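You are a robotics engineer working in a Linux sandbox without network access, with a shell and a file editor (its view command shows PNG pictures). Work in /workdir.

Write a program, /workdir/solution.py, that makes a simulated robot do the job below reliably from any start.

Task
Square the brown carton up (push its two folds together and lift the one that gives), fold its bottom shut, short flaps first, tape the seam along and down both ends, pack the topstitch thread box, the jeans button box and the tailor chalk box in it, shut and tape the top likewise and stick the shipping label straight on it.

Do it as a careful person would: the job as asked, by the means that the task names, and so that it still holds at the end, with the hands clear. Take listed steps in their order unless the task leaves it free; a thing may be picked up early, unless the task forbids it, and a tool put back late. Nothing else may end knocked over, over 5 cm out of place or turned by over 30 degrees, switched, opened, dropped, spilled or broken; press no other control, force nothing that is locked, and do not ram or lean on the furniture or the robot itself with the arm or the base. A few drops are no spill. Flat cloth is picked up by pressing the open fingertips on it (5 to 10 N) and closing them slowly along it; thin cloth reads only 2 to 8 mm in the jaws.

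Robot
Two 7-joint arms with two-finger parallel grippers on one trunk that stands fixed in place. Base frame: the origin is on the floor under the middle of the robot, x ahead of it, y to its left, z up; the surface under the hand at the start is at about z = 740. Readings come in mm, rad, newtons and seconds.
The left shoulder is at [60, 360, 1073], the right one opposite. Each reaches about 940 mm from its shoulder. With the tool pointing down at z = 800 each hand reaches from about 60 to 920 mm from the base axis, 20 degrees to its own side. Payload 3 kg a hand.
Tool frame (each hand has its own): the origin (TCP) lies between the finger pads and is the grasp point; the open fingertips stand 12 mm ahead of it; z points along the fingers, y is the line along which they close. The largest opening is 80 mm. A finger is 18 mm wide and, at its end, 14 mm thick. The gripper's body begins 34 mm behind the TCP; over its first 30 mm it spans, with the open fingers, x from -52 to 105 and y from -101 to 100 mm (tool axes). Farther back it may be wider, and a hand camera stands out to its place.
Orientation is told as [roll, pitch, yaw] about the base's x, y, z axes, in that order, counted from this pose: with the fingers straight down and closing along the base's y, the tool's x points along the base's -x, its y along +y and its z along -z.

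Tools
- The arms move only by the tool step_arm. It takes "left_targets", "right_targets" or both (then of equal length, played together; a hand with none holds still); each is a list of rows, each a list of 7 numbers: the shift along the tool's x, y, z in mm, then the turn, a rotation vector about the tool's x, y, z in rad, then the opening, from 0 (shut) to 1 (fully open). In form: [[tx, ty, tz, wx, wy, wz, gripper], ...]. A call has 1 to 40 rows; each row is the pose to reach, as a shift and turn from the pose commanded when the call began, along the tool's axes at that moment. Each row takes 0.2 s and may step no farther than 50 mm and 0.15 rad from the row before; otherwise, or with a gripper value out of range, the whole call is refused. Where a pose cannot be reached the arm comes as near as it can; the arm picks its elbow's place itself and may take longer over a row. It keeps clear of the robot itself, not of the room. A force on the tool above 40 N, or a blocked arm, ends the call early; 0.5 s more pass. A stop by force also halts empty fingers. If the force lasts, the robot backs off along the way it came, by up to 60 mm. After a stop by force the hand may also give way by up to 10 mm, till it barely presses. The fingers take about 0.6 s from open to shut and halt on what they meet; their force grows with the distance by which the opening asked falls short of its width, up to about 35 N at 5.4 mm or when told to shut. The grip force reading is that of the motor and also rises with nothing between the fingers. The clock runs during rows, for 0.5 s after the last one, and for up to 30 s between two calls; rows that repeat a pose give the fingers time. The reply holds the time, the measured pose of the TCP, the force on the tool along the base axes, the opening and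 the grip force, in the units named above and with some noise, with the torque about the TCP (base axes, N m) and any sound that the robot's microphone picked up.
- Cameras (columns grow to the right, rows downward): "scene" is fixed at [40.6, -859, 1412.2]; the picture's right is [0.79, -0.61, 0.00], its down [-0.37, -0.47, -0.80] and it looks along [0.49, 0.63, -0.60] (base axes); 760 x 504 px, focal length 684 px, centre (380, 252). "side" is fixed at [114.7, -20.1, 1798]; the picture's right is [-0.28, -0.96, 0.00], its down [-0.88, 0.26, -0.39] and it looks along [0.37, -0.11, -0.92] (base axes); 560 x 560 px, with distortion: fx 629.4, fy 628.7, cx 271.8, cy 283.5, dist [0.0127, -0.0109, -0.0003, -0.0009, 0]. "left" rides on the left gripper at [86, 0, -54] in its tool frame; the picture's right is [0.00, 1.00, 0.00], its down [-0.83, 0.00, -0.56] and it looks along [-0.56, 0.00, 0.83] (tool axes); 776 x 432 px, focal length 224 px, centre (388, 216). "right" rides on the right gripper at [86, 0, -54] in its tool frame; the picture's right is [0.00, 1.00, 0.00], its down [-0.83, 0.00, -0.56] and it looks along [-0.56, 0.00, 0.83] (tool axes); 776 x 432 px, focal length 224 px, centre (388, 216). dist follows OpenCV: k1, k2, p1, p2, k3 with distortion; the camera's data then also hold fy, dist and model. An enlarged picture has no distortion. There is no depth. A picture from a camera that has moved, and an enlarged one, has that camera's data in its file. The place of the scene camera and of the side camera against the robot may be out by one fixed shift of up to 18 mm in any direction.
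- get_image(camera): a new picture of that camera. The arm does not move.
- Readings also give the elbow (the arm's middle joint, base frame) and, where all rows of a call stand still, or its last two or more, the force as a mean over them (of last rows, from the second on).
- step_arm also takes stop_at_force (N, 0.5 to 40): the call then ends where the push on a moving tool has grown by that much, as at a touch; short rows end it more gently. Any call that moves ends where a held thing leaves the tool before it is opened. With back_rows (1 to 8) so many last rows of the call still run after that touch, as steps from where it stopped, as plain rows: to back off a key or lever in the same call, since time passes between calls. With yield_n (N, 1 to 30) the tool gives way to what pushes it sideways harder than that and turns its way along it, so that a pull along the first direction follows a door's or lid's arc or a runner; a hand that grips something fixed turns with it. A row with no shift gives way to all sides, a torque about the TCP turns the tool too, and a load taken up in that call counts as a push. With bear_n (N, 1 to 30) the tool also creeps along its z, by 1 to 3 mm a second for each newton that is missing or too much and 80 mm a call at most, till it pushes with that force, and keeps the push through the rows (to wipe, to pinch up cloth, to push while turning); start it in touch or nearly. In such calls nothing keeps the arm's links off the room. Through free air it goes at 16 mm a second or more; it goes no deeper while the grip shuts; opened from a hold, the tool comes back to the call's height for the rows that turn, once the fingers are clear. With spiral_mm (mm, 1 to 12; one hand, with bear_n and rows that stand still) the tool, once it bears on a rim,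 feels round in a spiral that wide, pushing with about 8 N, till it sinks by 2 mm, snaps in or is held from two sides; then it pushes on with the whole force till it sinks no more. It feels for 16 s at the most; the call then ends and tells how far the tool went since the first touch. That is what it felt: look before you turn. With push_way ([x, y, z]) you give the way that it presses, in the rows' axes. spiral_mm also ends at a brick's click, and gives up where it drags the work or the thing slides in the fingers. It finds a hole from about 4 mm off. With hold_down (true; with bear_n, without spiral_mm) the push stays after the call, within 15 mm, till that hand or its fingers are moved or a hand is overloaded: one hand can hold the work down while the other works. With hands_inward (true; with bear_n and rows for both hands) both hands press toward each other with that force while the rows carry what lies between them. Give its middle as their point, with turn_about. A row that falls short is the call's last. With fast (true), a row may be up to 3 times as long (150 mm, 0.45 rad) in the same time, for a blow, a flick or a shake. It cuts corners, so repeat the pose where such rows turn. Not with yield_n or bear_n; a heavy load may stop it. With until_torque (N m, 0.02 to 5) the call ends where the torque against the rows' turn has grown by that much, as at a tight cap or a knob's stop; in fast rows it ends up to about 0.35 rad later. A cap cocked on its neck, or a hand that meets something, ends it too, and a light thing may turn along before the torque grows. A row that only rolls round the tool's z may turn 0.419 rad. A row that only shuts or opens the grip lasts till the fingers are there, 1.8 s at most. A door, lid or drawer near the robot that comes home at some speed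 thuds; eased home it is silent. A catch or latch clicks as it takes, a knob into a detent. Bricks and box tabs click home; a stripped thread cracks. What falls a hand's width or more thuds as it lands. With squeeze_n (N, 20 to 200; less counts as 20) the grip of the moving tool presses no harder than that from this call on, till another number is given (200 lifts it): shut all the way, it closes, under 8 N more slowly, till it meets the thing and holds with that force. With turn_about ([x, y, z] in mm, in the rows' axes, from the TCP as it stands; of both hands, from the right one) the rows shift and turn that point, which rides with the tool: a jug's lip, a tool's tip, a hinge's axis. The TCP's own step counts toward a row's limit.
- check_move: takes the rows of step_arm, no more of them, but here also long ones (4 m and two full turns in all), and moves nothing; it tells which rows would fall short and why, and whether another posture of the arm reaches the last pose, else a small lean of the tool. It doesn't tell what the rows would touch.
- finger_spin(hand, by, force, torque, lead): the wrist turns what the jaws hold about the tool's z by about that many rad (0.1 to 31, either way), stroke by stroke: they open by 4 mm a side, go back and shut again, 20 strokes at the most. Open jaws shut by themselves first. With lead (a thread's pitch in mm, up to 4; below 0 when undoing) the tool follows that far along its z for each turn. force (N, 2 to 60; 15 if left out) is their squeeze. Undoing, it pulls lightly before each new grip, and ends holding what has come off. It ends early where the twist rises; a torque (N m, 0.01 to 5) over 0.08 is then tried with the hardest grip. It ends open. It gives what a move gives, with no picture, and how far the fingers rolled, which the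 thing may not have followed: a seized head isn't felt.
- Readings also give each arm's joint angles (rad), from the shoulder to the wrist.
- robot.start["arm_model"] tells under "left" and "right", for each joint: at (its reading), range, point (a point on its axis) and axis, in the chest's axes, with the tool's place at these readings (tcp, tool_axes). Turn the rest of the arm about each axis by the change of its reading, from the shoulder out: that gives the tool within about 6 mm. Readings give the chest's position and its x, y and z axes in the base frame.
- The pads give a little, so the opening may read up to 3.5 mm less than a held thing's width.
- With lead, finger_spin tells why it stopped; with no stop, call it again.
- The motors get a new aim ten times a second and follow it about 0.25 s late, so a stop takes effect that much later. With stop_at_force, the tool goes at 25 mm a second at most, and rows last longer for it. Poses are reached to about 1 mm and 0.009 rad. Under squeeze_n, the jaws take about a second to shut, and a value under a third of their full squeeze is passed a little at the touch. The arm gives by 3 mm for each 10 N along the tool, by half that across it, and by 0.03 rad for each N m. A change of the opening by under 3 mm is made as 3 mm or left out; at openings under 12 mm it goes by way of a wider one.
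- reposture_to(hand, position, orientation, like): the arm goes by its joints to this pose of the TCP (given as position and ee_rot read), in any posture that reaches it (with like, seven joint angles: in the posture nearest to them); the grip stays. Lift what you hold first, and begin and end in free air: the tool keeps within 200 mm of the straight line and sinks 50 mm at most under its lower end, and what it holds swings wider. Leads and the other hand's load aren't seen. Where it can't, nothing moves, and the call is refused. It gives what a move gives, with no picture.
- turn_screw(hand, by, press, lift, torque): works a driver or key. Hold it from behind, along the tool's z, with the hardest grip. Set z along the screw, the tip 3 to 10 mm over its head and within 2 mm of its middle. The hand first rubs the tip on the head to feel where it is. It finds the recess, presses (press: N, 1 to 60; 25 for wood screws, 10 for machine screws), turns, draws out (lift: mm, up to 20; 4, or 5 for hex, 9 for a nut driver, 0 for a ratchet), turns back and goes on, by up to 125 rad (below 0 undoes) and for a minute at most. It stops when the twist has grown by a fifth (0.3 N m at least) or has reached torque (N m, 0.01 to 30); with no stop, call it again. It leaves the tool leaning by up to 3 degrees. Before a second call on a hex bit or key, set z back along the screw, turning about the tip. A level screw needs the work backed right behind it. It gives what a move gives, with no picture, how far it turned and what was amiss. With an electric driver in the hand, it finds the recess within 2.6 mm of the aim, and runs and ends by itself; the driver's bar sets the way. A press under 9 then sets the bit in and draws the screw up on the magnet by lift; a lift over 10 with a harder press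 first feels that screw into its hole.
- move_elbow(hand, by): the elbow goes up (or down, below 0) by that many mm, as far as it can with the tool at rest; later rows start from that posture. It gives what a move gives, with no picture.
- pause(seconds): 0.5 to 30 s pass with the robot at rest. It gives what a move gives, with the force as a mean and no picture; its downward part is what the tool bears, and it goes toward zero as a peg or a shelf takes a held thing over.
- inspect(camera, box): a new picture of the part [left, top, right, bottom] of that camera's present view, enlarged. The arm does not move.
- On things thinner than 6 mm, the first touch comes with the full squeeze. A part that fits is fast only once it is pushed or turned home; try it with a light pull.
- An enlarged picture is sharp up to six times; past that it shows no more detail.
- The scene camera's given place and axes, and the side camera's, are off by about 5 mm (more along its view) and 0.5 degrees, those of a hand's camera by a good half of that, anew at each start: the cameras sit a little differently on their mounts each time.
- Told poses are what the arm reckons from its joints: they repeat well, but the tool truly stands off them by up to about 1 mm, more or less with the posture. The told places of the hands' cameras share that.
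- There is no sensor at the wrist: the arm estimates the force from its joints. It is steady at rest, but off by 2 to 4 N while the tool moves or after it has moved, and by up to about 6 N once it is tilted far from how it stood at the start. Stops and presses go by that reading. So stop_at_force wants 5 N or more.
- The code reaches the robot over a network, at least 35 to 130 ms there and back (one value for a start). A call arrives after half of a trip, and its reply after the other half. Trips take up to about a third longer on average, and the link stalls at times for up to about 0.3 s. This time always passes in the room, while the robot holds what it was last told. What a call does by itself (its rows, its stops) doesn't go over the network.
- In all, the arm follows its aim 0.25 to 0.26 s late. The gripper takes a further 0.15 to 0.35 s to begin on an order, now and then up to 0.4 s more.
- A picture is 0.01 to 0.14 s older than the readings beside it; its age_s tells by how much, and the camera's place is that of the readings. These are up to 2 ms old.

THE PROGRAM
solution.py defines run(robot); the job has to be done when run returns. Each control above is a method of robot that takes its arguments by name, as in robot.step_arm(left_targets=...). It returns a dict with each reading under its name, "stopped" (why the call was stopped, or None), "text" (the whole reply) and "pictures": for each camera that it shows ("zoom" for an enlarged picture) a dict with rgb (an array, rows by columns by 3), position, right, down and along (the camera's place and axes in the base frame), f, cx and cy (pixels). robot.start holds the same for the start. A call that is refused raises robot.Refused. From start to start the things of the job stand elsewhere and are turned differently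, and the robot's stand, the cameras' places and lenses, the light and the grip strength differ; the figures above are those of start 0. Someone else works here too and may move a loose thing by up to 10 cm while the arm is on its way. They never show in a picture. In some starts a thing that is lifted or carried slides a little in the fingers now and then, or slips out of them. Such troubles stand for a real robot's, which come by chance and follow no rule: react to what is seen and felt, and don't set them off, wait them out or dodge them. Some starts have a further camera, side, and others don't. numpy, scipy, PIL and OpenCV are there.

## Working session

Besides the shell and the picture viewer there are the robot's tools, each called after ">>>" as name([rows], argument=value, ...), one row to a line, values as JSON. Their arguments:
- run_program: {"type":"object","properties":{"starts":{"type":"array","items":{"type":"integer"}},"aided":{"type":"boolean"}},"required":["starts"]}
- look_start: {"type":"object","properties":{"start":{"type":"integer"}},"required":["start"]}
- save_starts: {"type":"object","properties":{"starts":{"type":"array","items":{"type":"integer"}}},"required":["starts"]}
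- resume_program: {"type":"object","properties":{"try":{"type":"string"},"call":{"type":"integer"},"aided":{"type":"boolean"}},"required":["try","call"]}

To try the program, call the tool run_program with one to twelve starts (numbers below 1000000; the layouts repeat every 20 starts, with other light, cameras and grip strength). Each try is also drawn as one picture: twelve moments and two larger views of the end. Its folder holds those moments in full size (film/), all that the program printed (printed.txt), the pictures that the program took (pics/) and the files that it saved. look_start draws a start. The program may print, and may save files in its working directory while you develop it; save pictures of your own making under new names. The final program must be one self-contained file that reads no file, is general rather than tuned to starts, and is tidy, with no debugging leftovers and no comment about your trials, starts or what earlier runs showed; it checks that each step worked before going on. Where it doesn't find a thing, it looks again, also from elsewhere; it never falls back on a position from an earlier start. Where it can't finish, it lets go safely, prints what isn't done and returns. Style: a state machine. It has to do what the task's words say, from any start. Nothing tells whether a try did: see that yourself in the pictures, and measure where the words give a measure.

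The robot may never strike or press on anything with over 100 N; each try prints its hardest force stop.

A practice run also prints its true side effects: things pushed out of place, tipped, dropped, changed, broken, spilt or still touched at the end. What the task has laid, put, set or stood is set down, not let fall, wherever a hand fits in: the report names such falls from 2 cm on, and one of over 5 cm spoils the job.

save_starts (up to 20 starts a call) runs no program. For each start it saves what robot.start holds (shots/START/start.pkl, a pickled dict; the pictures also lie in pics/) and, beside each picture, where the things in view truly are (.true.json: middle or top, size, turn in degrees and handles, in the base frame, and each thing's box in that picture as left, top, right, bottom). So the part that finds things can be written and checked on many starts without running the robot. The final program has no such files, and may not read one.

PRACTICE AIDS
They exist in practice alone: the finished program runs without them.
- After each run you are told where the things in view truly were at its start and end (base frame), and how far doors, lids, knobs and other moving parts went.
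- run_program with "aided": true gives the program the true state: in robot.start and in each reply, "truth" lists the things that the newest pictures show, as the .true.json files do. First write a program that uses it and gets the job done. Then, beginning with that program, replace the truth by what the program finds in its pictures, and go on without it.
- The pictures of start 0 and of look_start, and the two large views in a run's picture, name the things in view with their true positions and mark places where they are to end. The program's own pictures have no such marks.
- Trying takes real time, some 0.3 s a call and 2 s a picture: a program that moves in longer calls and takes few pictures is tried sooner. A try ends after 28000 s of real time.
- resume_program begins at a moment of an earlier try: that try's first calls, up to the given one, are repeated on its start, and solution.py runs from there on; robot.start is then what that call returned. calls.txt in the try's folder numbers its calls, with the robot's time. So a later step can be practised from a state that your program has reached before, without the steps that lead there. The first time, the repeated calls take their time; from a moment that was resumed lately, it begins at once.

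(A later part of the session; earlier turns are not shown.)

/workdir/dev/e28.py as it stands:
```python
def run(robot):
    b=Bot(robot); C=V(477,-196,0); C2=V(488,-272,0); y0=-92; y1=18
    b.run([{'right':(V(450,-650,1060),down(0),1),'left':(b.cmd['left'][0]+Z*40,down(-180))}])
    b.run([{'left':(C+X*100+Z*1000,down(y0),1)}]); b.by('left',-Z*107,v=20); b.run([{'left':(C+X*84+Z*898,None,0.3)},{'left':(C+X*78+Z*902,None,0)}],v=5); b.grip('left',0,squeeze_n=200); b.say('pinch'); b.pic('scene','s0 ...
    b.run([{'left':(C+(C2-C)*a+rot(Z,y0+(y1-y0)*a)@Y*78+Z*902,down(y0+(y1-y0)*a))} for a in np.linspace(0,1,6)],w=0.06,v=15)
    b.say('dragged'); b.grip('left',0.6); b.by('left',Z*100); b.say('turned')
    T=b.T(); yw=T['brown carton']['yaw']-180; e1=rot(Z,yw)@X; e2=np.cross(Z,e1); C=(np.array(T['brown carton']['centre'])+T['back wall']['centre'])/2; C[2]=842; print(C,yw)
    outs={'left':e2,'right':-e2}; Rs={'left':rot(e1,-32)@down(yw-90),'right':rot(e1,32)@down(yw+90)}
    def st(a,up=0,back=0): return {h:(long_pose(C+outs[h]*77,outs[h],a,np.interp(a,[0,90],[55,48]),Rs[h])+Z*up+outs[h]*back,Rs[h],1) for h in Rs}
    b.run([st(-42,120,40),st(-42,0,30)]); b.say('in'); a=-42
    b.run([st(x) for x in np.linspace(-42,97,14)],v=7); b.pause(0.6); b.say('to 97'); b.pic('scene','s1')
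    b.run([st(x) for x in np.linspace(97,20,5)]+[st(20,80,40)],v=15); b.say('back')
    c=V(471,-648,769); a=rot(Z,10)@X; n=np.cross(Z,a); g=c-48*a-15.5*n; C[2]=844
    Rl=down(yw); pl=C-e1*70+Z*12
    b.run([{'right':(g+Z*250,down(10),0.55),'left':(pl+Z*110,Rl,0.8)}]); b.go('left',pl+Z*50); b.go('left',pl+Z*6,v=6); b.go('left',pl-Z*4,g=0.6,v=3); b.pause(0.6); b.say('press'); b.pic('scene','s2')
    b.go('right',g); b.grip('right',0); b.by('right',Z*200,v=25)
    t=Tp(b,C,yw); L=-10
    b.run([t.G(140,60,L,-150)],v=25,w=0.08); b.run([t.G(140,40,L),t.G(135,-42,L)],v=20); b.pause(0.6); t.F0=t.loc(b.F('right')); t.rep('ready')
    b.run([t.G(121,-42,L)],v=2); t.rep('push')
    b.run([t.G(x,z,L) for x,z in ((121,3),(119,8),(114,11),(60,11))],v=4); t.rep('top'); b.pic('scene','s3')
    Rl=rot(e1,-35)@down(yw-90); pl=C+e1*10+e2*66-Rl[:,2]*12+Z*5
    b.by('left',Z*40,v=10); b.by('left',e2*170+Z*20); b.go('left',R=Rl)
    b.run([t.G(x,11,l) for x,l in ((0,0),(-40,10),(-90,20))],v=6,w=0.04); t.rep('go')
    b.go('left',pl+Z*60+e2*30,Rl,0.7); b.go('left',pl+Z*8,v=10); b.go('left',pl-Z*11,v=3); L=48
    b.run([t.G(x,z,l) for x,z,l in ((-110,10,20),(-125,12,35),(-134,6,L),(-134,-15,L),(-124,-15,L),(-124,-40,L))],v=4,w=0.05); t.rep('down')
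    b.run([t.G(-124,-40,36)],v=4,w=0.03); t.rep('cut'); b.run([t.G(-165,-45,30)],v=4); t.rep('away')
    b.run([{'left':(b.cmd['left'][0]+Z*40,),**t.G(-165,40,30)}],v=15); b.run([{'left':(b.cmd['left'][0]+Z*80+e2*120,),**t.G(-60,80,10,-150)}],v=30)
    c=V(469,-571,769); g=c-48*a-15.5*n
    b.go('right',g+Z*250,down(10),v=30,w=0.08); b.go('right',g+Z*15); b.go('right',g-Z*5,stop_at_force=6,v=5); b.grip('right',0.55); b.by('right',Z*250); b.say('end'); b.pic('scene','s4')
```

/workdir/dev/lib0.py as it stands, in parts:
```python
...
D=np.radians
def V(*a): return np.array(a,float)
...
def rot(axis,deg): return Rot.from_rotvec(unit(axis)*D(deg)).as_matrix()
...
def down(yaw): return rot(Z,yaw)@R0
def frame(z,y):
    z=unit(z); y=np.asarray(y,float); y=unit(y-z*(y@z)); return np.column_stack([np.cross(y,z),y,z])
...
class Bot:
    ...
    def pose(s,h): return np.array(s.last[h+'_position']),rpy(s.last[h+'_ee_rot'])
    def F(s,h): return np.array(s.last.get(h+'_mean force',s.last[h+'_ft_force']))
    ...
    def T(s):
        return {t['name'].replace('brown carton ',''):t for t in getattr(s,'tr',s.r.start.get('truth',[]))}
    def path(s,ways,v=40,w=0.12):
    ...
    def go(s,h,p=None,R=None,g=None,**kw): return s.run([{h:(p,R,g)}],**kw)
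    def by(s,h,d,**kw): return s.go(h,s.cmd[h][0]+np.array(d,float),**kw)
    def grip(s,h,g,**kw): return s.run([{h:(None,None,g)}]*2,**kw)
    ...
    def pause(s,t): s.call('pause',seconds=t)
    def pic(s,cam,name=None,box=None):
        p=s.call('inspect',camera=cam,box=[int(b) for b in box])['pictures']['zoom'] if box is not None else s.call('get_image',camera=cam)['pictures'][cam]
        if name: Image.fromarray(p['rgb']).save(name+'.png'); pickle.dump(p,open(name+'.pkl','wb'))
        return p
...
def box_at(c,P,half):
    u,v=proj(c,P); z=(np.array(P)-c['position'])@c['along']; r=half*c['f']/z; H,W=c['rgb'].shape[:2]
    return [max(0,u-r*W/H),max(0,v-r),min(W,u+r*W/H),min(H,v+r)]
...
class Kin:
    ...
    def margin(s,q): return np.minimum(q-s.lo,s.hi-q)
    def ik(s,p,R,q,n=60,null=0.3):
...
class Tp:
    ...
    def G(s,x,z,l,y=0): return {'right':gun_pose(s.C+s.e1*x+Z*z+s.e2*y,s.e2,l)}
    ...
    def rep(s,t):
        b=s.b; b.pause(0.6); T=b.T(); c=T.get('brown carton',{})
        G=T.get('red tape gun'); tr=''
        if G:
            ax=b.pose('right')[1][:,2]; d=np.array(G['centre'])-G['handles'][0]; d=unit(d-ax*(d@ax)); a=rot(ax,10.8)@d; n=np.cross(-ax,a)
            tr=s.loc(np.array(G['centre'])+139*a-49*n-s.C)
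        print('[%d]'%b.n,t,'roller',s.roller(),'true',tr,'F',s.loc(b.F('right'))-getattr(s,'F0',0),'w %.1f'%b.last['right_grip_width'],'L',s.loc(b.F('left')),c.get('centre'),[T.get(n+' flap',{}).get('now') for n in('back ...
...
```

>>> resume_program(try="043_start7", call=313, aided=true)

```text
start 7: the program ran to its end; ended at 726 s after 56 calls; force stops 0; side effects: kit carton back bottom is still touched; picture: runs/044_start7/film.png
truly, at the start (base frame, mm): brown carton middle [485.0, -200.0, 742.0], turned -90.0 degrees; topstitch thread box middle [515.0, 164.0, 757.0], turned 78.0 degrees; brown carton inside top [440.0, -200.0, 818.0], turned -90.0 degrees; jeans button box middle [348.0, -5.0, 755.0], turned -48.0 degrees; tailor chalk box middle [327.0, 236.0, 752.0], turned 91.0 degrees; shipping label middle [595.0, 80.0, 815.0], turned -90.0 degrees; label feeder middle [621.0, 80.0, 777.0], turned -90.0 degrees; brown carton back top flap middle [574.0, -350.0, 751.0], turned to 0.0 degrees (shut 90.0, open 0.0); brown carton front top flap middle [574.0, -200.0, 742.0], turned to 0.0 degrees (shut 90.0, open 0.0); brown carton left top flap middle [570.0, -165.0, 748.0], turned to 0.0 degrees (shut 90.0, open 0.0); brown carton back wall middle [485.0, -350.0, 751.0], turned to 178.0 degrees (shut 90.0, open 0.0); carton leaflet middle [814.0, -250.0, 873.0], turned -90.0 degrees; brown carton right top flap middle [570.0, -385.0, 744.0], turned to -0.0 degrees (shut 90.0, open 0.0); brown carton left wall middle [485.0, -165.0, 748.0], turned to 2.0 degrees (shut 90.0, open 0.0); brown carton right wall middle [485.0, -385.0, 744.0], turned to 2.0 degrees (shut 90.0, open 0.0); brown carton back bottom flap middle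 [396.0, -350.0, 751.0], turned to 0.0 degrees (shut 90.0, open 0.0)
truly, at the end (base frame, mm): brown carton middle [282.0, -398.0, 792.0], turned -172.0 degrees; topstitch thread box middle [270.0, -325.0, 761.0], turned 98.0 degrees; brown carton inside top [272.0, -322.0, 748.0], turned -172.0 degrees; jeans button box middle [269.0, -313.0, 817.0], turned -82.0 degrees; tailor chalk box middle [269.0, -319.0, 790.0], turned 98.0 degrees; shipping label middle [595.0, 88.0, 815.0], turned -93.0 degrees; red tape gun middle [477.0, -567.0, 769.0], turned 10.0 degrees; brown carton left top flap middle [342.0, -314.0, 839.0], turned to 89.9 degrees (shut 90.0, open 0.0); brown carton left wall middle [380.0, -307.0, 792.0], turned to 87.6 degrees (shut 90.0, open 0.0); brown carton back top flap middle [261.0, -284.0, 843.0], turned to 90.1 degrees (shut 90.0, open 0.0); brown carton back wall middle [256.0, -247.0, 792.0], turned to 92.4 degrees (shut 90.0, open 0.0); label feeder middle [621.0, 87.0, 777.0], turned -93.0 degrees; brown carton front top flap middle [277.0, -360.0, 843.0], turned to 90.2 degrees (shut 90.0, open 0.0); brown carton left bottom flap middle [343.0, -314.0, 750.0], turned to 97.2 degrees (shut 90.0, open 0.0); brown carton back bottom flap middle [261.0, -284.0, 742.0], turned to 90.1 degrees (shut 90.0, open 0.0); brown carton right top flap middle [196.0, -331.0, 839.0], turned to 90.0 degrees (shut 90.0, open 0.0)
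truly, parts that move: brown carton back top flap turns from 90 (shut) to 0 (open) degrees: 0 at the start, -38.5 to 90.3 on the way, 90.1 at the end; brown carton front top flap turns from 90 (shut) to 0 (open) degrees: 0 at the start, -39 to 90.3 on the way, 90.2 at the end; brown carton left top flap turns from 90 (shut) to 0 (open) degrees: 0 at the start, 0 to 161 on the way, 89.9 at the end; brown carton back wall turns from 90 (shut) to 0 (open) degrees: 178 at the start, 92.4 to 178 on the way, 92.4 at the end; brown carton right top flap turns from 90 (shut) to 0 (open) degrees: -0 at the start, -0.2 to 162.1 on the way, 90 at the end; brown carton left wall turns from 90 (shut) to 0 (open) degrees: 2 at the start, 2 to 87.6 on the way, 87.6 at the end; brown carton right wall turns from 90 (shut) to 0 (open) degrees: 2 at the start, 2 to 87.6 on the way, 87.6 at the end; brown carton back bottom flap turns from 90 (shut) to 0 (open) degrees: 0 at the start, 0 to 90.4 on the way, 90.1 at the end
88 rbf=96 rtf=90
[9] t=608 turned | L [ 464.2 -197.2 1001.8] [0.4 1.1 0. ] 48 R [ 451.6 -649.9 1058.6] [ 0.   0.4 -0.9] 80 | [517.0, -344.0, 792.0] -163.0 90 bbf=90 btf=-13 ftf=-39 lbf=97 ltf=90 lw=88 rbf=96 rtf=90
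[ 491.5 -271.5  842. ] -343.0
[10] t=613 in | L [ 445.3 -120.   886.2] [-1.4  1.8 -0.3] 79 R [ 538.2 -422.9  886.2] [ 0.1  1.1 -2.3] 80 | [517.0, -344.0, 792.0] -163.0 90 bbf=90 btf=-13 fbf=90 ftf=-39 lbf=97 ltf=90 lw=88 rtf=90
[12] t=621 to 97 | L [ 482.  -237.9  859.5] [-1.9  4.   8.6] 79 R [ 502.1 -302.7  859.5] [-3.8  3.8 13.5] 80 | [516.0, -341.0, 792.0] -163.0 90 bbf=90 btf=90 fbf=90 ftf=90 lbf=97 ltf=90 lw=88 rtf=90
[14] t=625 back | L [ 459.5 -163.7  984.5] [-2.6  0.3 -0.2] 79 R [ 524.5 -379.1  985. ] [-0.6  1.  -2.4] 80 | [516.0, -341.0, 792.0] -163.0 90 bbf=90 btf=48 fbf=90 ftf=49 lbf=97 ltf=90 lw=88 rtf=90
[19] t=634 press | L [ 425.6 -293.3  858.1] [0.1 2.6 8.7] 47 R [ 427.3 -671.4 1018.2] [ 0.7  0.8 -1.7] 44 | [516.0, -340.0, 792.0] -163.0 90 bbf=90 btf=89 fbf=90 ftf=88 lbf=97 ltf=90 rbf=96 rtf=90
[27] ready roller [135.7   1.8 -42.4] true [136.5   0.2 -42.1] F [ 0. -0. -0.] w 22.0 L [-2.1  2.5  8.7] [516.0, -340.0, 792.0] [90.3, 90.3]
[29] push roller [125.9   1.3 -42.9] true [128.1   0.3 -42.8] F [ 4.6  0.5 -2.1] w 22.0 L [-2.1  2.4  8.7] [516.0, -340.0, 792.0] [90.3, 90.3]
  [30] ['heard: rip, rip, rip']
[31] top roller [73.9  1.7 14.6] true [118.9   0.5   7.4] F [ 9.8  1.7 14.4] w 26.8 L [-1.2 -0.3  8.4] [514.0, -341.0, 792.0] [90.2, 90.2]
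[38] go roller [-88.7   0.3  10.8] true [-86.2  -1.2   8.6] F [ 2.7 -0.1  0.8] w 22.0 L [-0.3  2.2  0.3] [307.0, -393.0, 792.0] [90.2, 90.2]
  [43] ['heard: rip']
[44] down roller [-116.9    1.9  -33.2] true [-92.4  -0.2 -13.6] F [3.8 0.7 8.9] w 24.8 L [-1.4  2.7  0.9] [282.0, -398.0, 792.0] [None, 90.2]
  [45] ['heard: snap']
[46] cut roller [-119.     1.2  -37.3] true [-90.2  -0.6 -23.9] F [3.9 1.  1.5] w 25.0 L [-1.9  2.7  0.7] [282.0, -398.0, 792.0] [None, 90.1]
[48] away roller [-153.7    0.5  -40.6] true [-98.9  -3.  -12.7] F [9.7 0.9 5.8] w 28.6 L [-1.9  2.8  0.6] [281.0, -399.0, 792.0] [None, 90.1]
  [49] ['heard: rip']
  [50] ['heard: snap']
  [53] ["stopped in row 4 (right hand): the force on the tool changed by as much as was asked; the commanded pose now lies on the row's line, as far along as t"]
[55] t=726 end | L [444.9 -84.  967.3] [-1.3  1.4 -1.2] 56 R [ 425.4 -594.5 1018.1] [-1.1  0.4 -1.6] 44 | [282.0, -398.0, 792.0] -172.0 90 bbf=90 btf=90 ftf=90 lbf=97 ltf=90 lw=88 rtf=90
```

```bash
cd /workdir; cut -c1-150 runs/031_start7/printed.txt | head -30; cut -c1-150 runs/035_start7/printed.txt | head -12;  dev/mont -c 3 -w 520 's?'; sed -n '335,350p' runs/044_start7/calls.txt
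```

```text
  [3] ['heard: rip']
[4] push roller [126.4   1.9 -42.4] true [126.3   2.5 -43.1] F [3.7 0.9 2.8] w 22.0 L [-1.2  1.9 20.5] [499.0, -333.0, 866.0] [90.6, 90.6]
  [5] ['heard: rip']
[6] up roller [126.    1.2 -25.6] true [128.9   1.8 -27. ] F [3.2 0.1 0.2] w 22.0 L [-1.2  1.9 20.6] [499.0, -333.0, 866.0] [90.6, 90.6]
  [7] ['heard: rip']
[8] up roller [125.9   0.7  -6.3] true [127.2   1.3  -6.8] F [4.4 0.  0.8] w 22.0 L [-1.3  1.9 20.6] [499.0, -333.0, 866.0] [90.6, 90.6]
[10] go roller [124.3   0.8   3.4] true [125.9   1.3   2.9] F [ 2.3 -0.   1.9] w 22.0 L [-1.1  1.9 20.5] [499.0, -333.0, 866.0] [90.6, 90.6]
[12] go roller [121.    1.3   8.1] true [121.5   1.5   7.7] F [1.8 0.5 1.5] w 22.0 L [-1.1  1.9 20.5] [499.0, -333.0, 866.0] [90.6, 90.6]
  [13] ['heard: rip']
[14] go roller [117.4   1.7  12.1] true [117.4   2.1  11.7] F [ 3.1 -0.2  3.5] w 22.0 L [-1.1  1.7 20.4] [499.0, -333.0, 866.0] [90.6, 90.6]
[16] go roller [104.3   2.2  14.2] true [105.2   2.6  13.6] F [2.2 0.3 8.8] w 22.0 L [-0.9  1.5 20.3] [499.0, -333.0, 866.0] [90.6, 90.6]
  [17] ['heard: rip']
[18] go roller [88.4  1.5 14.5] true [90.   1.4 13.6] F [1.4 1.  8.9] w 22.0 L [-0.8  1.4 20.2] [499.0, -333.0, 866.0] [90.6, 90.6]
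  [19] ['heard: rip']
[20] go roller [58.2  1.6 14.5] true [58.1  2.2 14.4] F [ 2.1 -0.3  9.9] w 22.0 L [-0.8  1.3 20.2] [499.0, -333.0, 866.0] [90.6, 90.6]
  [21] ['heard: rip']
[22] go roller [29.1  2.3 14.6] true [30.6  2.2 13.6] F [2.1 1.5 9. ] w 22.0 L [-0.9  1.7 20.3] [499.0, -333.0, 866.0] [90.6, 90.6]
[24] left off roller [28.9  2.2 14.7] true [30.6  2.2 13.6] F [1.8 1.7 9.4] w 22.0 L [ 0.6 -0.7  0.1] [499.0, -332.0, 866.0] [90.6, 90.6]
  [25] left off by 13 mm 0.01 rad
  [30] ['heard: rip']
[31] go roller [-0.6  1.6 14.5] true [ 0.1  2.1 13.9] F [ 2.2 -0.5 10.3] w 22.0 L [0.3 0.5 0.8] [499.0, -332.0, 866.0] [90.5, 90.6]
  [32] ['heard: rip, rip']
[33] go roller [-39.1   1.8  14.3] true [-38.7   2.1  13.8] F [ 1.5 -0.1 12.2] w 22.0 L [-0.   1.4  0.2] [499.0, -332.0, 866.0] [90.5, 90.6]
  [34] ['heard: rip, rip']
[35] go roller [-89.5   2.3  14.2] true [-86.8   2.8  13.6] F [ 0.4 -0.5  9.9] w 22.0 L [-0.2  0.8 -0.2] [499.0, -332.0, 866.0] [90.5, 90.6]
[-0.089, -0.197, -0.34, 2.532, 0.946, 2.056, 0.316]
  [5] ['heard: rip']
  [6] ['heard: rip, rip']
[7] down roller [-128.7   -0.9  -44.1] true [-129.    -0.9  -43.8] F [-4.1  0.5  0.6] w 22.1 L [-3.7  4.1 20.8] [500.0, -334.0, 866.0] [90.5, 90.6]
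[9] tilt 44 roller [-128.4   -0.3  -44.1] true [-128.3    0.   -45. ] F [-4.1  0.2 -0.1] w 22.1 L [-3.9  4.5 20.9] [500.0, -334.0, 866.0] [90.5, 90.6]
  [10] ['heard: snap']
[11] tilt 40 roller [-128.4   -0.8  -43.3] true [-128.5   -0.2  -43.7] F [-4.6 -0.7 -1.4] w 22.1 L [-2.8  3.8 21.6] [500.0, -334.0, 866.0] [90.5, 90.6
[13] tilt 36 roller [-129.1   -0.7  -43.2] true [-130.8   -0.3  -43.9] F [-4.5 -0.7 -1.9] w 22.1 L [-3.   3.1 21.7] [501.0, -334.0, 867.0] [90.5, 90.6
[15] tilt 32 roller [-130.    -0.3  -42.9] true [-132.4   -0.6  -44.2] F [-4.2  0.5 -2.1] w 22.1 L [-2.9  3.2 22.5] [501.0, -334.0, 866.0] [90.5, 90.5
[17] tilt 27 roller [-131.3   -0.3  -42.4] true [-133.1   -0.1  -42.7] F [-3.8 -0.8  0.2] w 22.1 L [-2.6  3.7 22.9] [501.0, -334.0, 866.0] [90.5, 90.5
[19] tilt 22 roller [-132.4   -0.6  -41.8] true [-135.6   -0.9  -42.4] F [-2.7 -0.7 -1.4] w 22.1 L [-2.6  4.  22.1] [501.0, -334.0, 866.0] [90.5, 90.5
[21] tilt 16 roller [-137.5   -0.4  -39.5] true [-139.9    0.3  -39.7] F [-7.4 -0.6  7.7] w 22.1 L [-2.5  3.7 21.8] [501.0, -334.0, 866.0] [90.5, 90.5
[23] away roller [-166.3   -0.6  -46.8] true [-169.4    0.3  -47.7] F [ 1.  -1.2 -1.2] w 22.1 L [-2.5  4.8 22.4] [501.0, -334.0, 866.0] [90.5, 90.5]
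/workdir/runs/044_start7 5
335 638.2 s step_arm
336 641.2 s step_arm
337 647.4 s step_arm
338 650.6 s step_arm
339 651.9 s pause
340 653.1 s pause
341 655.1 s step_arm
342 656.3 s pause
343 663.0 s step_arm
344 664.2 s pause
345 664.3 s get_image
346 666.0 s step_arm
347 667.7 s step_arm
348 671.2 s step_arm
349 680.0 s step_arm
350 681.3 s step_arm
```

View /workdir/v/a.png

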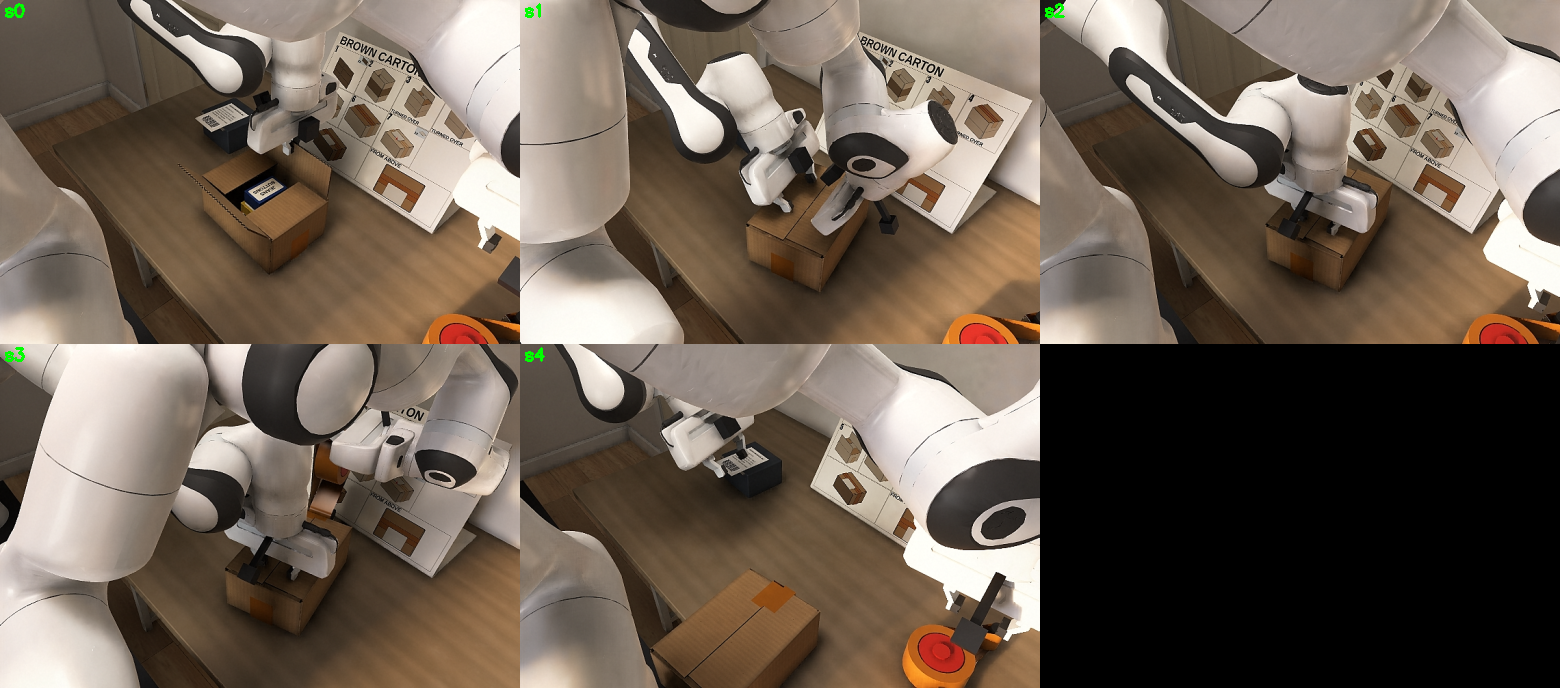

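```bash
cd /workdir
python3 - <<'E'
s=open('dev/e28.py').read()
a=s.index("    b.run([{'right':(V(450"); e=s.index("    b.run([t.G(x,z,L) for x,z in ((121,3)")
s=s[:a]+"""    yw=17; C=V(491.5,-271.5,844); t=Tp(b,C,yw); L=-10; e1,e2=t.e1,t.e2; a=rot(Z,10)@X; n=np.cross(Z,a); t.F0=V(0,0,0)
    b.cmd['right']=t.G(121,-42,L)['right'] if False else b.cmd['right']
"""+s[e:]
s=s.replace("b.run([t.G(x,z,L) for x,z in ((121,3),(119,8),(114,11),(60,11))],v=4); t.rep('top')","b.go('left',C-e1*70+Z*6); b.run([t.G(x,z,L) for x,z in ((121,-42),(121,-6),(124,6),(123,17),(116,19),(107,17))],v=4); t.rep('corner'); b.run([t.G(x,z,L) for x,z in ((104,11),(60,11))],v=4); t.rep('top')")
s=s.replace("t.G(121,-42,L)['right'] if False else b.cmd['right']","t.G(121,-42,L)['right']; b.cmd['left']=(C-e1*70+Z*8,down(yw))")
open('dev/e29.py','w').write(s)
E
dev/mk e29.py
```

```text
(no output)
```

>>> resume_program(try="044_start7", call=342, aided=true)

```text
start 7: the program ran to its end; ended at 729 s after 30 calls; force stops 0; side effects: none; picture: runs/045_start7/film.png
truly, at the start (base frame, mm): brown carton middle [485.0, -200.0, 742.0], turned -90.0 degrees; topstitch thread box middle [515.0, 164.0, 757.0], turned 78.0 degrees; brown carton inside top [440.0, -200.0, 818.0], turned -90.0 degrees; jeans button box middle [348.0, -5.0, 755.0], turned -48.0 degrees; tailor chalk box middle [327.0, 236.0, 752.0], turned 91.0 degrees; shipping label middle [595.0, 80.0, 815.0], turned -90.0 degrees; label feeder middle [621.0, 80.0, 777.0], turned -90.0 degrees; brown carton back top flap middle [574.0, -350.0, 751.0], turned to 0.0 degrees (shut 90.0, open 0.0); brown carton front top flap middle [574.0, -200.0, 742.0], turned to 0.0 degrees (shut 90.0, open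 0.0); brown carton left top flap middle [570.0, -165.0, 748.0], turned to 0.0 degrees (shut 90.0, open 0.0); brown carton back wall middle [485.0, -350.0, 751.0], turned to 178.0 degrees (shut 90.0, open 0.0); carton leaflet middle [814.0, -250.0, 873.0], turned -90.0 degrees; brown carton right top flap middle [570.0, -385.0, 744.0], turned to -0.0 degrees (shut 90.0, open 0.0); brown carton left wall middle [485.0, -165.0, 748.0], turned to 2.0 degrees (shut 90.0, open 0.0); brown carton right wall middle [485.0, -385.0, 744.0], turned to 2.0 degrees (shut 90.0, open 0.0); brown carton back bottom flap middle [396.0, -350.0, 751.0], turned to 0.0 degrees (shut 90.0, open 0.0)
truly, at the end (base frame, mm): brown carton middle [516.0, -341.0, 792.0], turned -163.0 degrees; topstitch thread box middle [490.0, -271.0, 761.0], turned 107.0 degrees; jeans button box middle [488.0, -259.0, 817.0], turned -73.0 degrees; tailor chalk box middle [489.0, -265.0, 790.0], turned 107.0 degrees; shipping label middle [595.0, 88.0, 815.0], turned -93.0 degrees; brown carton back top flap middle [476.0, -232.0, 843.0], turned to 90.3 degrees (shut 90.0, open 0.0); brown carton back wall middle [465.0, -196.0, 792.0], turned to 92.4 degrees (shut 90.0, open 0.0); brown carton left top flap middle [561.0, -248.0, 839.0], turned to 90.0 degrees (shut 90.0, open 0.0); brown carton right top flap middle [419.0, -288.0, 839.0], turned to 90.1 degrees (shut 90.0, open 0.0); red tape gun middle [469.0, -569.0, 769.0], turned 10.0 degrees; brown carton front top flap middle [504.0, -304.0, 843.0], turned to 90.3 degrees (shut 90.0, open 0.0); brown carton back bottom flap middle [476.0, -232.0, 742.0], turned to 90.1 degrees (shut 90.0, open 0.0); brown carton left wall middle [597.0, -235.0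, 792.0], turned to 87.6 degrees (shut 90.0, open 0.0); brown carton right wall middle [383.0, -301.0, 792.0], turned to 87.6 degrees (shut 90.0, open 0.0); brown carton left bottom flap middle [561.0, -248.0, 750.0], turned to 97.2 degrees (shut 90.0, open 0.0); brown carton right bottom flap middle [419.0, -288.0, 750.0], turned to 96.1 degrees (shut 90.0, open 0.0)
truly, parts that move: brown carton back top flap turns from 90 (shut) to 0 (open) degrees: 0 at the start, -38.5 to 90.3 on the way, 90.3 at the end; brown carton front top flap turns from 90 (shut) to 0 (open) degrees: 0 at the start, -39 to 90.3 on the way, 90.3 at the end; brown carton left top flap turns from 90 (shut) to 0 (open) degrees: 0 at the start, 0 to 90.1 on the way, 90 at the end; brown carton back wall turns from 90 (shut) to 0 (open) degrees: 178 at the start, 92.4 to 178 on the way, 92.4 at the end; brown carton right top flap turns from 90 (shut) to 0 (open) degrees: -0 at the start, -0 to 90.3 on the way, 90.1 at the end; brown carton left wall turns from 90 (shut) to 0 (open) degrees: 2 at the start, 2 to 87.6 on the way, 87.6 at the end; brown carton right wall turns from 90 (shut) to 0 (open) degrees: 2 at the start, 2 to 87.6 on the way, 87.6 at the end; brown carton back bottom flap turns from 90 (shut) to 0 (open) degrees: 0 at the start, 0 to 90.4 on the way, 90.1 at the end
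  [2] ['heard: rip']
[3] corner roller [107.3   1.   16.9] true [107.1  -0.2  17.6] F [ 1.3  3.1 -6.6] w 22.0 L [-1.   3.8 10.8] [516.0, -340.0, 792.0] [90.2, 90.2]
  [4] ['heard: rip, rip']
[5] top roller [59.2  0.1 14.5] true [60.9 -0.9 14.6] F [1.5 1.9 1.8] w 22.0 L [-0.1  1.5 10.3] [516.0, -340.0, 792.0] [90.2, 90.2]
  [10] ['heard: rip, rip, rip, rip, rip, rip']
[12] go roller [-87.5  -0.1  13.9] true [-86.3  -1.2  15.6] F [1.4 2.3 4. ] w 22.0 L [-0.6  1.7 -1.4] [515.0, -340.0, 792.0] [90.2, None]
  [16] ['heard: rip']
  [17] ['heard: rip, rip']
[18] down roller [-127.6    1.2  -41.2] true [-130.5   -0.5  -41.8] F [-4.3  2.1 -6.1] w 22.1 L [-2.4  6.5 23. ] [516.0, -341.0, 792.0] [90.1, None]
  [19] ['heard: snap']
[20] cut roller [-128.9    1.2  -41.7] true [-130.4    0.   -41.8] F [-6.5  2.4 -5.5] w 22.1 L [-2.3  6.3 22.9] [516.0, -341.0, 792.0] [90.1, None]
[22] away roller [-164.2    1.5  -44.9] true [-166.3    0.6  -44.3] F [ 1.3  2.2 -6.7] w 22.1 L [-2.4  6.4 23.1] [516.0, -341.0, 792.0] [90.1, None]
  [27] ["stopped in row 4 (right hand): the force on the tool changed by as much as was asked; the commanded pose now lies on the row's line, as far along as t"]
[29] t=729 end | L [444.9 -84.1 967.2] [-1.4  0.3 -0.5] 56 R [ 428.  -593.2 1017.6] [ 0.2  1.4 -0.6] 44 | [516.0, -341.0, 792.0] -163.0 90 bbf=90 btf=90 ftf=90 lbf=97 ltf=90 lw=88 rbf=96 rtf=90
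```

```bash
cd /workdir
cat > dev/e30.py <<'E'
def LB(b,t):
    b.pause(0.6); T=b.T(); L=T.get('shipping label',{}); f=T.get('label feeder',{})
    print('[%d]'%b.n,t,b.pose('left')[0],b.F('left'),'w %.1f'%b.last['left_grip_width'],L.get('centre'),L.get('yaw'),L.get('tilt'),L.get('foot_top_z'),L.get('size'),'feeder',f.get('centre'))
def run(robot):
    b=Bot(robot); d=rot(Z,-3)@X; E=V(595,88,815)-57*d; t=40
    z=d*np.cos(D(t))-Z*np.sin(D(t)); k=Kin(robot.start,'left') if 'arm_model' in robot.start else None
    R=frame(z,Z); p=E+d*15-z*12; print(R[:,0])
    b.go('right',V(450,-560,1100),down(0))
    b.go('left',V(450,50,1000),down(-60)); b.run([{'left':(p-d*50+Z*100,R if R[1,0]>0 else frame(z,-Z),0.4)}]); R=b.cmd['left'][1]; print(b.last['left_joint angles'])
    b.go('left',p-d*50,v=20); b.go('left',p,v=8); LB(b,'in'); c=b.pic('scene'); b.pic('scene','s0',box_at(c,E,110)); b.pic('left','h0')
    b.grip('left',0); LB(b,'shut'); b.pic('scene','s1',box_at(c,E,110))
    for i in range(3): b.by('left',Z*12-d*8,v=4); LB(b,'peel')
    b.pic('scene','s2',box_at(c,E,110))
    b.by('left',Z*60-d*40,v=8); LB(b,'off'); b.pic('scene','s3',box_at(c,E,150)); b.by('left',Z*50-d*60,v=15); LB(b,'free'); b.pic('scene','s4',box_at(c,b.pose('left')[0],150)); b.pic('left','h1')
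E
dev/mk e30.py
```

```text
(no output)
```

>>> resume_program(try="045_start7", call=372, aided=true)

```text
start 7: the program ran to its end; ended at 737 s after 5 calls; force stops 0; side effects: none; picture: runs/046_start7/film.png
truly, at the start (base frame, mm): brown carton middle [485.0, -200.0, 742.0], turned -90.0 degrees; topstitch thread box middle [515.0, 164.0, 757.0], turned 78.0 degrees; brown carton inside top [440.0, -200.0, 818.0], turned -90.0 degrees; jeans button box middle [348.0, -5.0, 755.0], turned -48.0 degrees; tailor chalk box middle [327.0, 236.0, 752.0], turned 91.0 degrees; shipping label middle [595.0, 80.0, 815.0], turned -90.0 degrees; label feeder middle [621.0, 80.0, 777.0], turned -90.0 degrees; brown carton back top flap middle [574.0, -350.0, 751.0], turned to 0.0 degrees (shut 90.0, open 0.0); brown carton front top flap middle [574.0, -200.0, 742.0], turned to 0.0 degrees (shut 90.0, open 0.0); brown carton left top flap middle [570.0, -165.0, 748.0], turned to 0.0 degrees (shut 90.0, open 0.0); brown carton back wall middle [485.0, -350.0, 751.0], turned to 178.0 degrees (shut 90.0, open 0.0); carton leaflet middle [814.0, -250.0, 873.0], turned -90.0 degrees; brown carton right top flap middle [570.0, -385.0, 744.0], turned to -0.0 degrees (shut 90.0, open 0.0); brown carton left wall middle [485.0, -165.0, 748.0], turned to 2.0 degrees (shut 90.0, open 0.0); brown carton right wall middle [485.0, -385.0, 744.0], turned to 2.0 degrees (shut 90.0, open 0.0); brown carton back bottom flap middle [396.0, -350.0, 751.0], turned to 0.0 degrees (shut 90.0, open 0.0)
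truly, at the end (base frame, mm): brown carton middle [516.0, -341.0, 792.0], turned -163.0 degrees; jeans button box middle [488.0, -259.0, 817.0], turned -73.0 degrees; shipping label middle [595.0, 88.0, 815.0], turned -93.0 degrees; label feeder middle [621.0, 87.0, 777.0], turned -93.0 degrees; brown carton back wall middle [465.0, -196.0, 792.0], turned to 92.4 degrees (shut 90.0, open 0.0); brown carton back top flap middle [476.0, -232.0, 843.0], turned to 90.3 degrees (shut 90.0, open 0.0); red tape gun middle [469.0, -569.0, 769.0], turned 10.0 degrees; brown carton left wall middle [597.0, -235.0, 792.0], turned to 87.6 degrees (shut 90.0, open 0.0); brown carton left top flap middle [561.0, -248.0, 839.0], turned to 90.0 degrees (shut 90.0, open 0.0); brown carton front top flap middle [504.0, -304.0, 843.0], turned to 90.3 degrees (shut 90.0, open 0.0); brown carton right top flap middle [419.0, -288.0, 839.0], turned to 90.1 degrees (shut 90.0, open 0.0); brown carton right wall middle [383.0, -301.0, 792.0], turned to 87.6 degrees (shut 90.0, open 0.0)
truly, parts that move: brown carton back top flap turns from 90 (shut) to 0 (open) degrees: 0 at the start, 0 to 90.3 on the way, 90.3 at the end; brown carton front top flap turns from 90 (shut) to 0 (open) degrees: 0 at the start, 0 to 90.3 on the way, 90.3 at the end; brown carton left top flap turns from 90 (shut) to 0 (open) degrees: 0 at the start, 0 to 90 on the way, 90 at the end; brown carton back wall turns from 90 (shut) to 0 (open) degrees: 178 at the start, 92.4 to 178 on the way, 92.4 at the end; brown carton right top flap turns from 90 (shut) to 0 (open) degrees: -0 at the start, -0 to 90.1 on the way, 90.1 at the end; brown carton left wall turns from 90 (shut) to 0 (open) degrees: 2 at the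 start, 2 to 87.6 on the way, 87.6 at the end; brown carton right wall turns from 90 (shut) to 0 (open) degrees: 2 at the start, 2 to 87.6 on the way, 87.6 at the end; brown carton back bottom flap turns from 90 (shut) to 0 (open) degrees: 0 at the start, 0 to 0 on the way, 0 at the end
[ 0.1  1.  -0. ]
[-1.126, -0.717, 1.827, 2.723, -0.038, -0.407, -0.576]
  [4] ['left hand out of reach, approached as far as the arm can: row 5 (row 5: joint 6 at its end (1 is at the shoulder); short by 9.0 mm and 0.0 rad)']
[4] t=737 ABORT | L [493.8  93.3 831.5] [-2.2  1.   2.5] 32 R [ 449.2 -560.  1100.3] [-0.2 -0.1  0.4] 44 | [516.0, -341.0, 792.0] -163.0 90 btf=90 ftf=90 ltf=90 lw=88 rtf=90
[-1.319, -1.011, 2.075, 2.639, -0.075, -0.576, -0.304] [-0.276, -0.365, -0.182, 2.374, -0.072, 1.122, -0.421]
aborted
```

```bash
cd /workdir; cat dev/col.py; cat > dev/ik6.py <<'E'
import sys; sys.path.insert(0,'/workdir/dev')
from col import *
k=K['left']
F=[(608,-15,-92),(635,128,-117),(671,30,-90),(671,180,-90),(745,-36,-63),(537,98,-80),(621,80,-90),(709,33,-81),(670,225,-88),(644,91,-72),(832,9,-99),(687,86,-109),(621,200,-79)]
for f in F:
    d=rot(Z,f[2]+90)@X; E=V(f[0],f[1],815)-83*d; o=[]
    for t in (35,45,55,65):
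        z=d*np.cos(D(t))-Z*np.sin(D(t)); 
        for s in (1,-1):
            R=frame(z,s*Z); p=E-d*20-z*12
            q,ok=k.ik(p,R,k.at+V(0,0,0,0,0,0,-1.5 if R[1,0]>0 else 1.5),150)
            o.append('%d%s:%5.2f'%(t,'L' if R[1,0]>0 else 'R',k.margin(q).min() if ok else -1))
    print(f,*o)
E
python3 dev/ik6.py
```

```text
exec(open('/workdir/dev/lib0.py').read())
st=pickle.load(open('/workdir/shots/7/start.pkl','rb')); K={h:Kin(st,h) for h in ('left','right')}
def caps(k,q,gun=False):
    p,R,A,P=k.fk(q); S=P[1]; E=P[3]; W=P[5]; sg=np.sign(k.ax[0][2])
    up=A[2]*sg; fa=A[4]*sg; j6=-A[5]; x,y,z=R.T
    return {'col':(S-Z*333,S,62),'sh':(S-A[1]*72,S+A[1]*72,58),'up':(S,S+up*230,60),'up2':(S+up*230,E,60),'el':(E-A[3]*55,E+A[3]*55,57),
      'fa':(W-fa*290,W-fa*190,57),'fa2':(W-fa*190+j6*30,W+j6*88,43),'wr':(W,W+j6*80,50),'j7':(p-z*245,p-z*140,48),
      'bulge':(p-z*132,p-z*132+(y-x)*0.707*62,26),'hand':(p-z*62-y*75,p-z*62+y*75,29),'hand2':(p-z*90-y*70,p-z*90+y*70,26),'cam':(p-z*67-x*32,p-z*67+x*92,24),'fing':(p-y*45,p+y*45,13),
      **({'handle':(p+x*92,p-x*20,16),'roll':(p-x*82+y*26,p-x*82+y*26,58),'nose':(p-x*82,p-x*187-y*33,26)} if gun else {})}
def sd(a,b):
    t=np.linspace(0,1,9)[:,None]; A=a[0]+t*(a[1]-a[0]); d=b[1]-b[0]; u=np.clip((A-b[0])@d/(d@d+1e-9),0,1)[:,None]
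    return np.linalg.norm(A-b[0]-u*d,axis=1).min()-a[2]-b[2]
def clear(c1,c2): return min((round(sd(a,b)),n,m) for n,a in c1.items() for m,b in c2.items())
def own(c): return clear({n:c[n] for n in c if n in('hand','hand2','cam','handle','j7','wr','bulge')},{n:c[n] for n in('col','sh','up')})
def low(c): return min((round(min(a[0][2],a[1][2])-a[2]),n) for n,a in c.items() if n not in('col','fing'))
def r1(q): return np.round(q,2).tolist()
(608, -15, -92) 35L: 0.81 35R:-1.00 45L: 0.84 45R: 0.24 55L: 0.84 55R: 0.64 65L: 0.83 65R: 0.56
(635, 128, -117) 35L:-1.00 35R:-1.00 45L:-1.00 45R:-1.00 55L: 0.04 55R: 0.04 65L: 0.34 65R: 0.32
(671, 30, -90) 35L: 0.74 35R: 0.02 45L: 0.92 45R: 0.18 55L: 0.85 55R: 0.70 65L: 0.85 65R: 0.65
(671, 180, -90) 35L: 0.31 35R:-1.00 45L:-1.00 45R:-1.00 55L: 0.17 55R: 0.11 65L: 0.65 65R: 0.73
(745, -36, -63) 35L: 0.80 35R:-1.00 45L: 0.84 45R:-1.00 55L: 0.87 55R:-1.00 65L: 0.89 65R:-1.00
(537, 98, -80) 35L: 0.49 35R:-1.00 45L: 0.51 45R:-1.00 55L: 0.53 55R:-1.00 65L: 0.53 65R: 0.45
(621, 80, -90) 35L: 0.62 35R:-1.00 45L: 0.70 45R: 0.02 55L: 0.74 55R: 0.23 65L: 0.71 65R: 0.71
(709, 33, -81) 35L: 1.03 35R: 0.29 45L: 1.00 45R: 0.35 55L: 0.94 55R: 0.37 65L: 0.88 65R: 0.38
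(670, 225, -88) 35L: 0.25 35R:-1.00 45L:-1.00 45R:-1.00 55L: 0.13 55R: 0.08 65L: 0.50 65R: 0.67
(644, 91, -72) 35L: 0.82 35R:-1.00 45L: 0.82 45R: 0.13 55L: 0.82 55R: 0.22 65L: 0.82 65R: 0.27
(832, 9, -99) 35L: 0.14 35R: 0.07 45L: 0.33 45R: 0.33 55L: 0.71 55R: 0.70 65L: 0.84 65R: 0.71
(687, 86, -109) 35L:-1.00 35R:-1.00 45L:-1.00 45R:-1.00 55L: 0.16 55R: 0.14 65L: 0.49 65R: 0.65
(621, 200, -79) 35L: 0.53 35R:-1.00 45L: 0.58 45R:-1.00 55L: 0.62 55R:-1.00 65L: 0.60 65R: 0.60
```

```bash
cd /workdir; python3 - <<'E'
s=open('dev/e30.py').read()
s=s.replace("t=40","t=63").replace("    b.go('right',V(450,-560,1100),down(0))\n","").replace("b.go('left',V(450,50,1000),down(-60)); ","")
s=s.replace("b.go('left',p,v=8)","b.go('left',p-d*15-Z*4,v=8); b.go('left',p-Z*4,v=8)").replace("b.grip('left',0)","b.grip('left',0.15); b.go('left',p); b.grip('left',0)")
open('dev/e30.py','w').write(s)
E
dev/mk e30.py
```

```text
(no output)
```

>>> resume_program(try="046_start7", call=374, aided=true)

```text
start 7: the program ran to its end; ended at 743 s after 10 calls; force stops 1, the hardest at 40 N; side effects: kit label is still touched; picture: runs/047_start7/film.png
truly, at the start (base frame, mm): brown carton middle [485.0, -200.0, 742.0], turned -90.0 degrees; topstitch thread box middle [515.0, 164.0, 757.0], turned 78.0 degrees; brown carton inside top [440.0, -200.0, 818.0], turned -90.0 degrees; jeans button box middle [348.0, -5.0, 755.0], turned -48.0 degrees; tailor chalk box middle [327.0, 236.0, 752.0], turned 91.0 degrees; shipping label middle [595.0, 80.0, 815.0], turned -90.0 degrees; label feeder middle [621.0, 80.0, 777.0], turned -90.0 degrees; brown carton back top flap middle [574.0, -350.0, 751.0], turned to 0.0 degrees (shut 90.0, open 0.0); brown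 carton front top flap middle [574.0, -200.0, 742.0], turned to 0.0 degrees (shut 90.0, open 0.0); brown carton left top flap middle [570.0, -165.0, 748.0], turned to 0.0 degrees (shut 90.0, open 0.0); brown carton back wall middle [485.0, -350.0, 751.0], turned to 178.0 degrees (shut 90.0, open 0.0); carton leaflet middle [814.0, -250.0, 873.0], turned -90.0 degrees; brown carton right top flap middle [570.0, -385.0, 744.0], turned to -0.0 degrees (shut 90.0, open 0.0); brown carton left wall middle [485.0, -165.0, 748.0], turned to 2.0 degrees (shut 90.0, open 0.0); brown carton right wall middle [485.0, -385.0, 744.0], turned to 2.0 degrees (shut 90.0, open 0.0); brown carton back bottom flap middle [396.0, -350.0, 751.0], turned to 0.0 degrees (shut 90.0, open 0.0)
truly, at the end (base frame, mm): brown carton middle [516.0, -341.0, 792.0], turned -163.0 degrees; shipping label middle [598.0, 88.0, 815.0], turned -93.0 degrees; label feeder middle [622.0, 86.0, 777.0], turned -93.0 degrees; brown carton back wall middle [465.0, -196.0, 792.0], turned to 92.4 degrees (shut 90.0, open 0.0); brown carton back top flap middle [476.0, -232.0, 843.0], turned to 90.3 degrees (shut 90.0, open 0.0); brown carton left wall middle [597.0, -235.0, 792.0], turned to 87.6 degrees (shut 90.0, open 0.0); red tape gun middle [469.0, -569.0, 769.0], turned 10.0 degrees; brown carton left top flap middle [561.0, -248.0, 839.0], turned to 90.0 degrees (shut 90.0, open 0.0); brown carton back bottom flap middle [476.0, -232.0, 742.0], turned to 90.1 degrees (shut 90.0, open 0.0); brown carton front top flap middle [504.0, -304.0, 843.0], turned to 90.3 degrees (shut 90.0, open 0.0); brown carton right top flap middle [419.0, -288.0, 839.0], turned to 90.1 degrees (shut 90.0, open 0.0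); brown carton right wall middle [383.0, -301.0, 792.0], turned to 87.6 degrees (shut 90.0, open 0.0); carton leaflet middle [814.0, -250.0, 873.0], turned -90.0 degrees
truly, parts that move: brown carton back top flap turns from 90 (shut) to 0 (open) degrees: 0 at the start, 0 to 90.3 on the way, 90.3 at the end; brown carton front top flap turns from 90 (shut) to 0 (open) degrees: 0 at the start, 0 to 90.3 on the way, 90.3 at the end; brown carton left top flap turns from 90 (shut) to 0 (open) degrees: 0 at the start, 0 to 90 on the way, 90 at the end; brown carton back wall turns from 90 (shut) to 0 (open) degrees: 178 at the start, 92.4 to 178 on the way, 92.4 at the end; brown carton right top flap turns from 90 (shut) to 0 (open) degrees: -0 at the start, -0 to 90.1 on the way, 90.1 at the end; brown carton left wall turns from 90 (shut) to 0 (open) degrees: 2 at the start, 2 to 87.6 on the way, 87.6 at the end; brown carton right wall turns from 90 (shut) to 0 (open) degrees: 2 at the start, 2 to 87.6 on the way, 87.6 at the end; brown carton back bottom flap turns from 90 (shut) to 0 (open) degrees: 0 at the start, 0 to 90.1 on the way, 90.1 at the end
[ 0.1  1.  -0. ]
[-1.229, -0.243, 1.81, 2.599, -0.195, 0.084, -0.798]
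[5] in [548.2  90.6 822.4] [1.  0.9 0.1] w 32.0 [595.0, 88.0, 815.0] -93.0 0 [814.0, 816.0] [76.0, 114.0, 0.0] feeder [621.0, 87.0, 777.0]
  [9] ['stopped in row 1 (left hand): the force on the tool passed its limit at 40 N (the readings are from after the stop); the commanded pose is now the mea']
[9] t=742 ABORT | L [545.7  90.3 824.7] [-2.9  2.   2.6] 17 R [ 449.  -559.9 1100.3] [-0.2  0.6 -0.6] 44 | [516.0, -341.0, 792.0] -163.0 90 bbf=90 btf=90 ftf=90 ltf=90 lw=88 rtf=90
[-1.998, -0.522, 2.534, 2.429, -0.173, -0.138, -0.785] [-0.276, -0.365, -0.182, 2.374, -0.07, 1.122, -0.421]
aborted
```

```bash
cd /workdir; dev/mont -c 2 -w 760 s0 h0 abort
```

```text
/workdir/runs/047_start7 3
```

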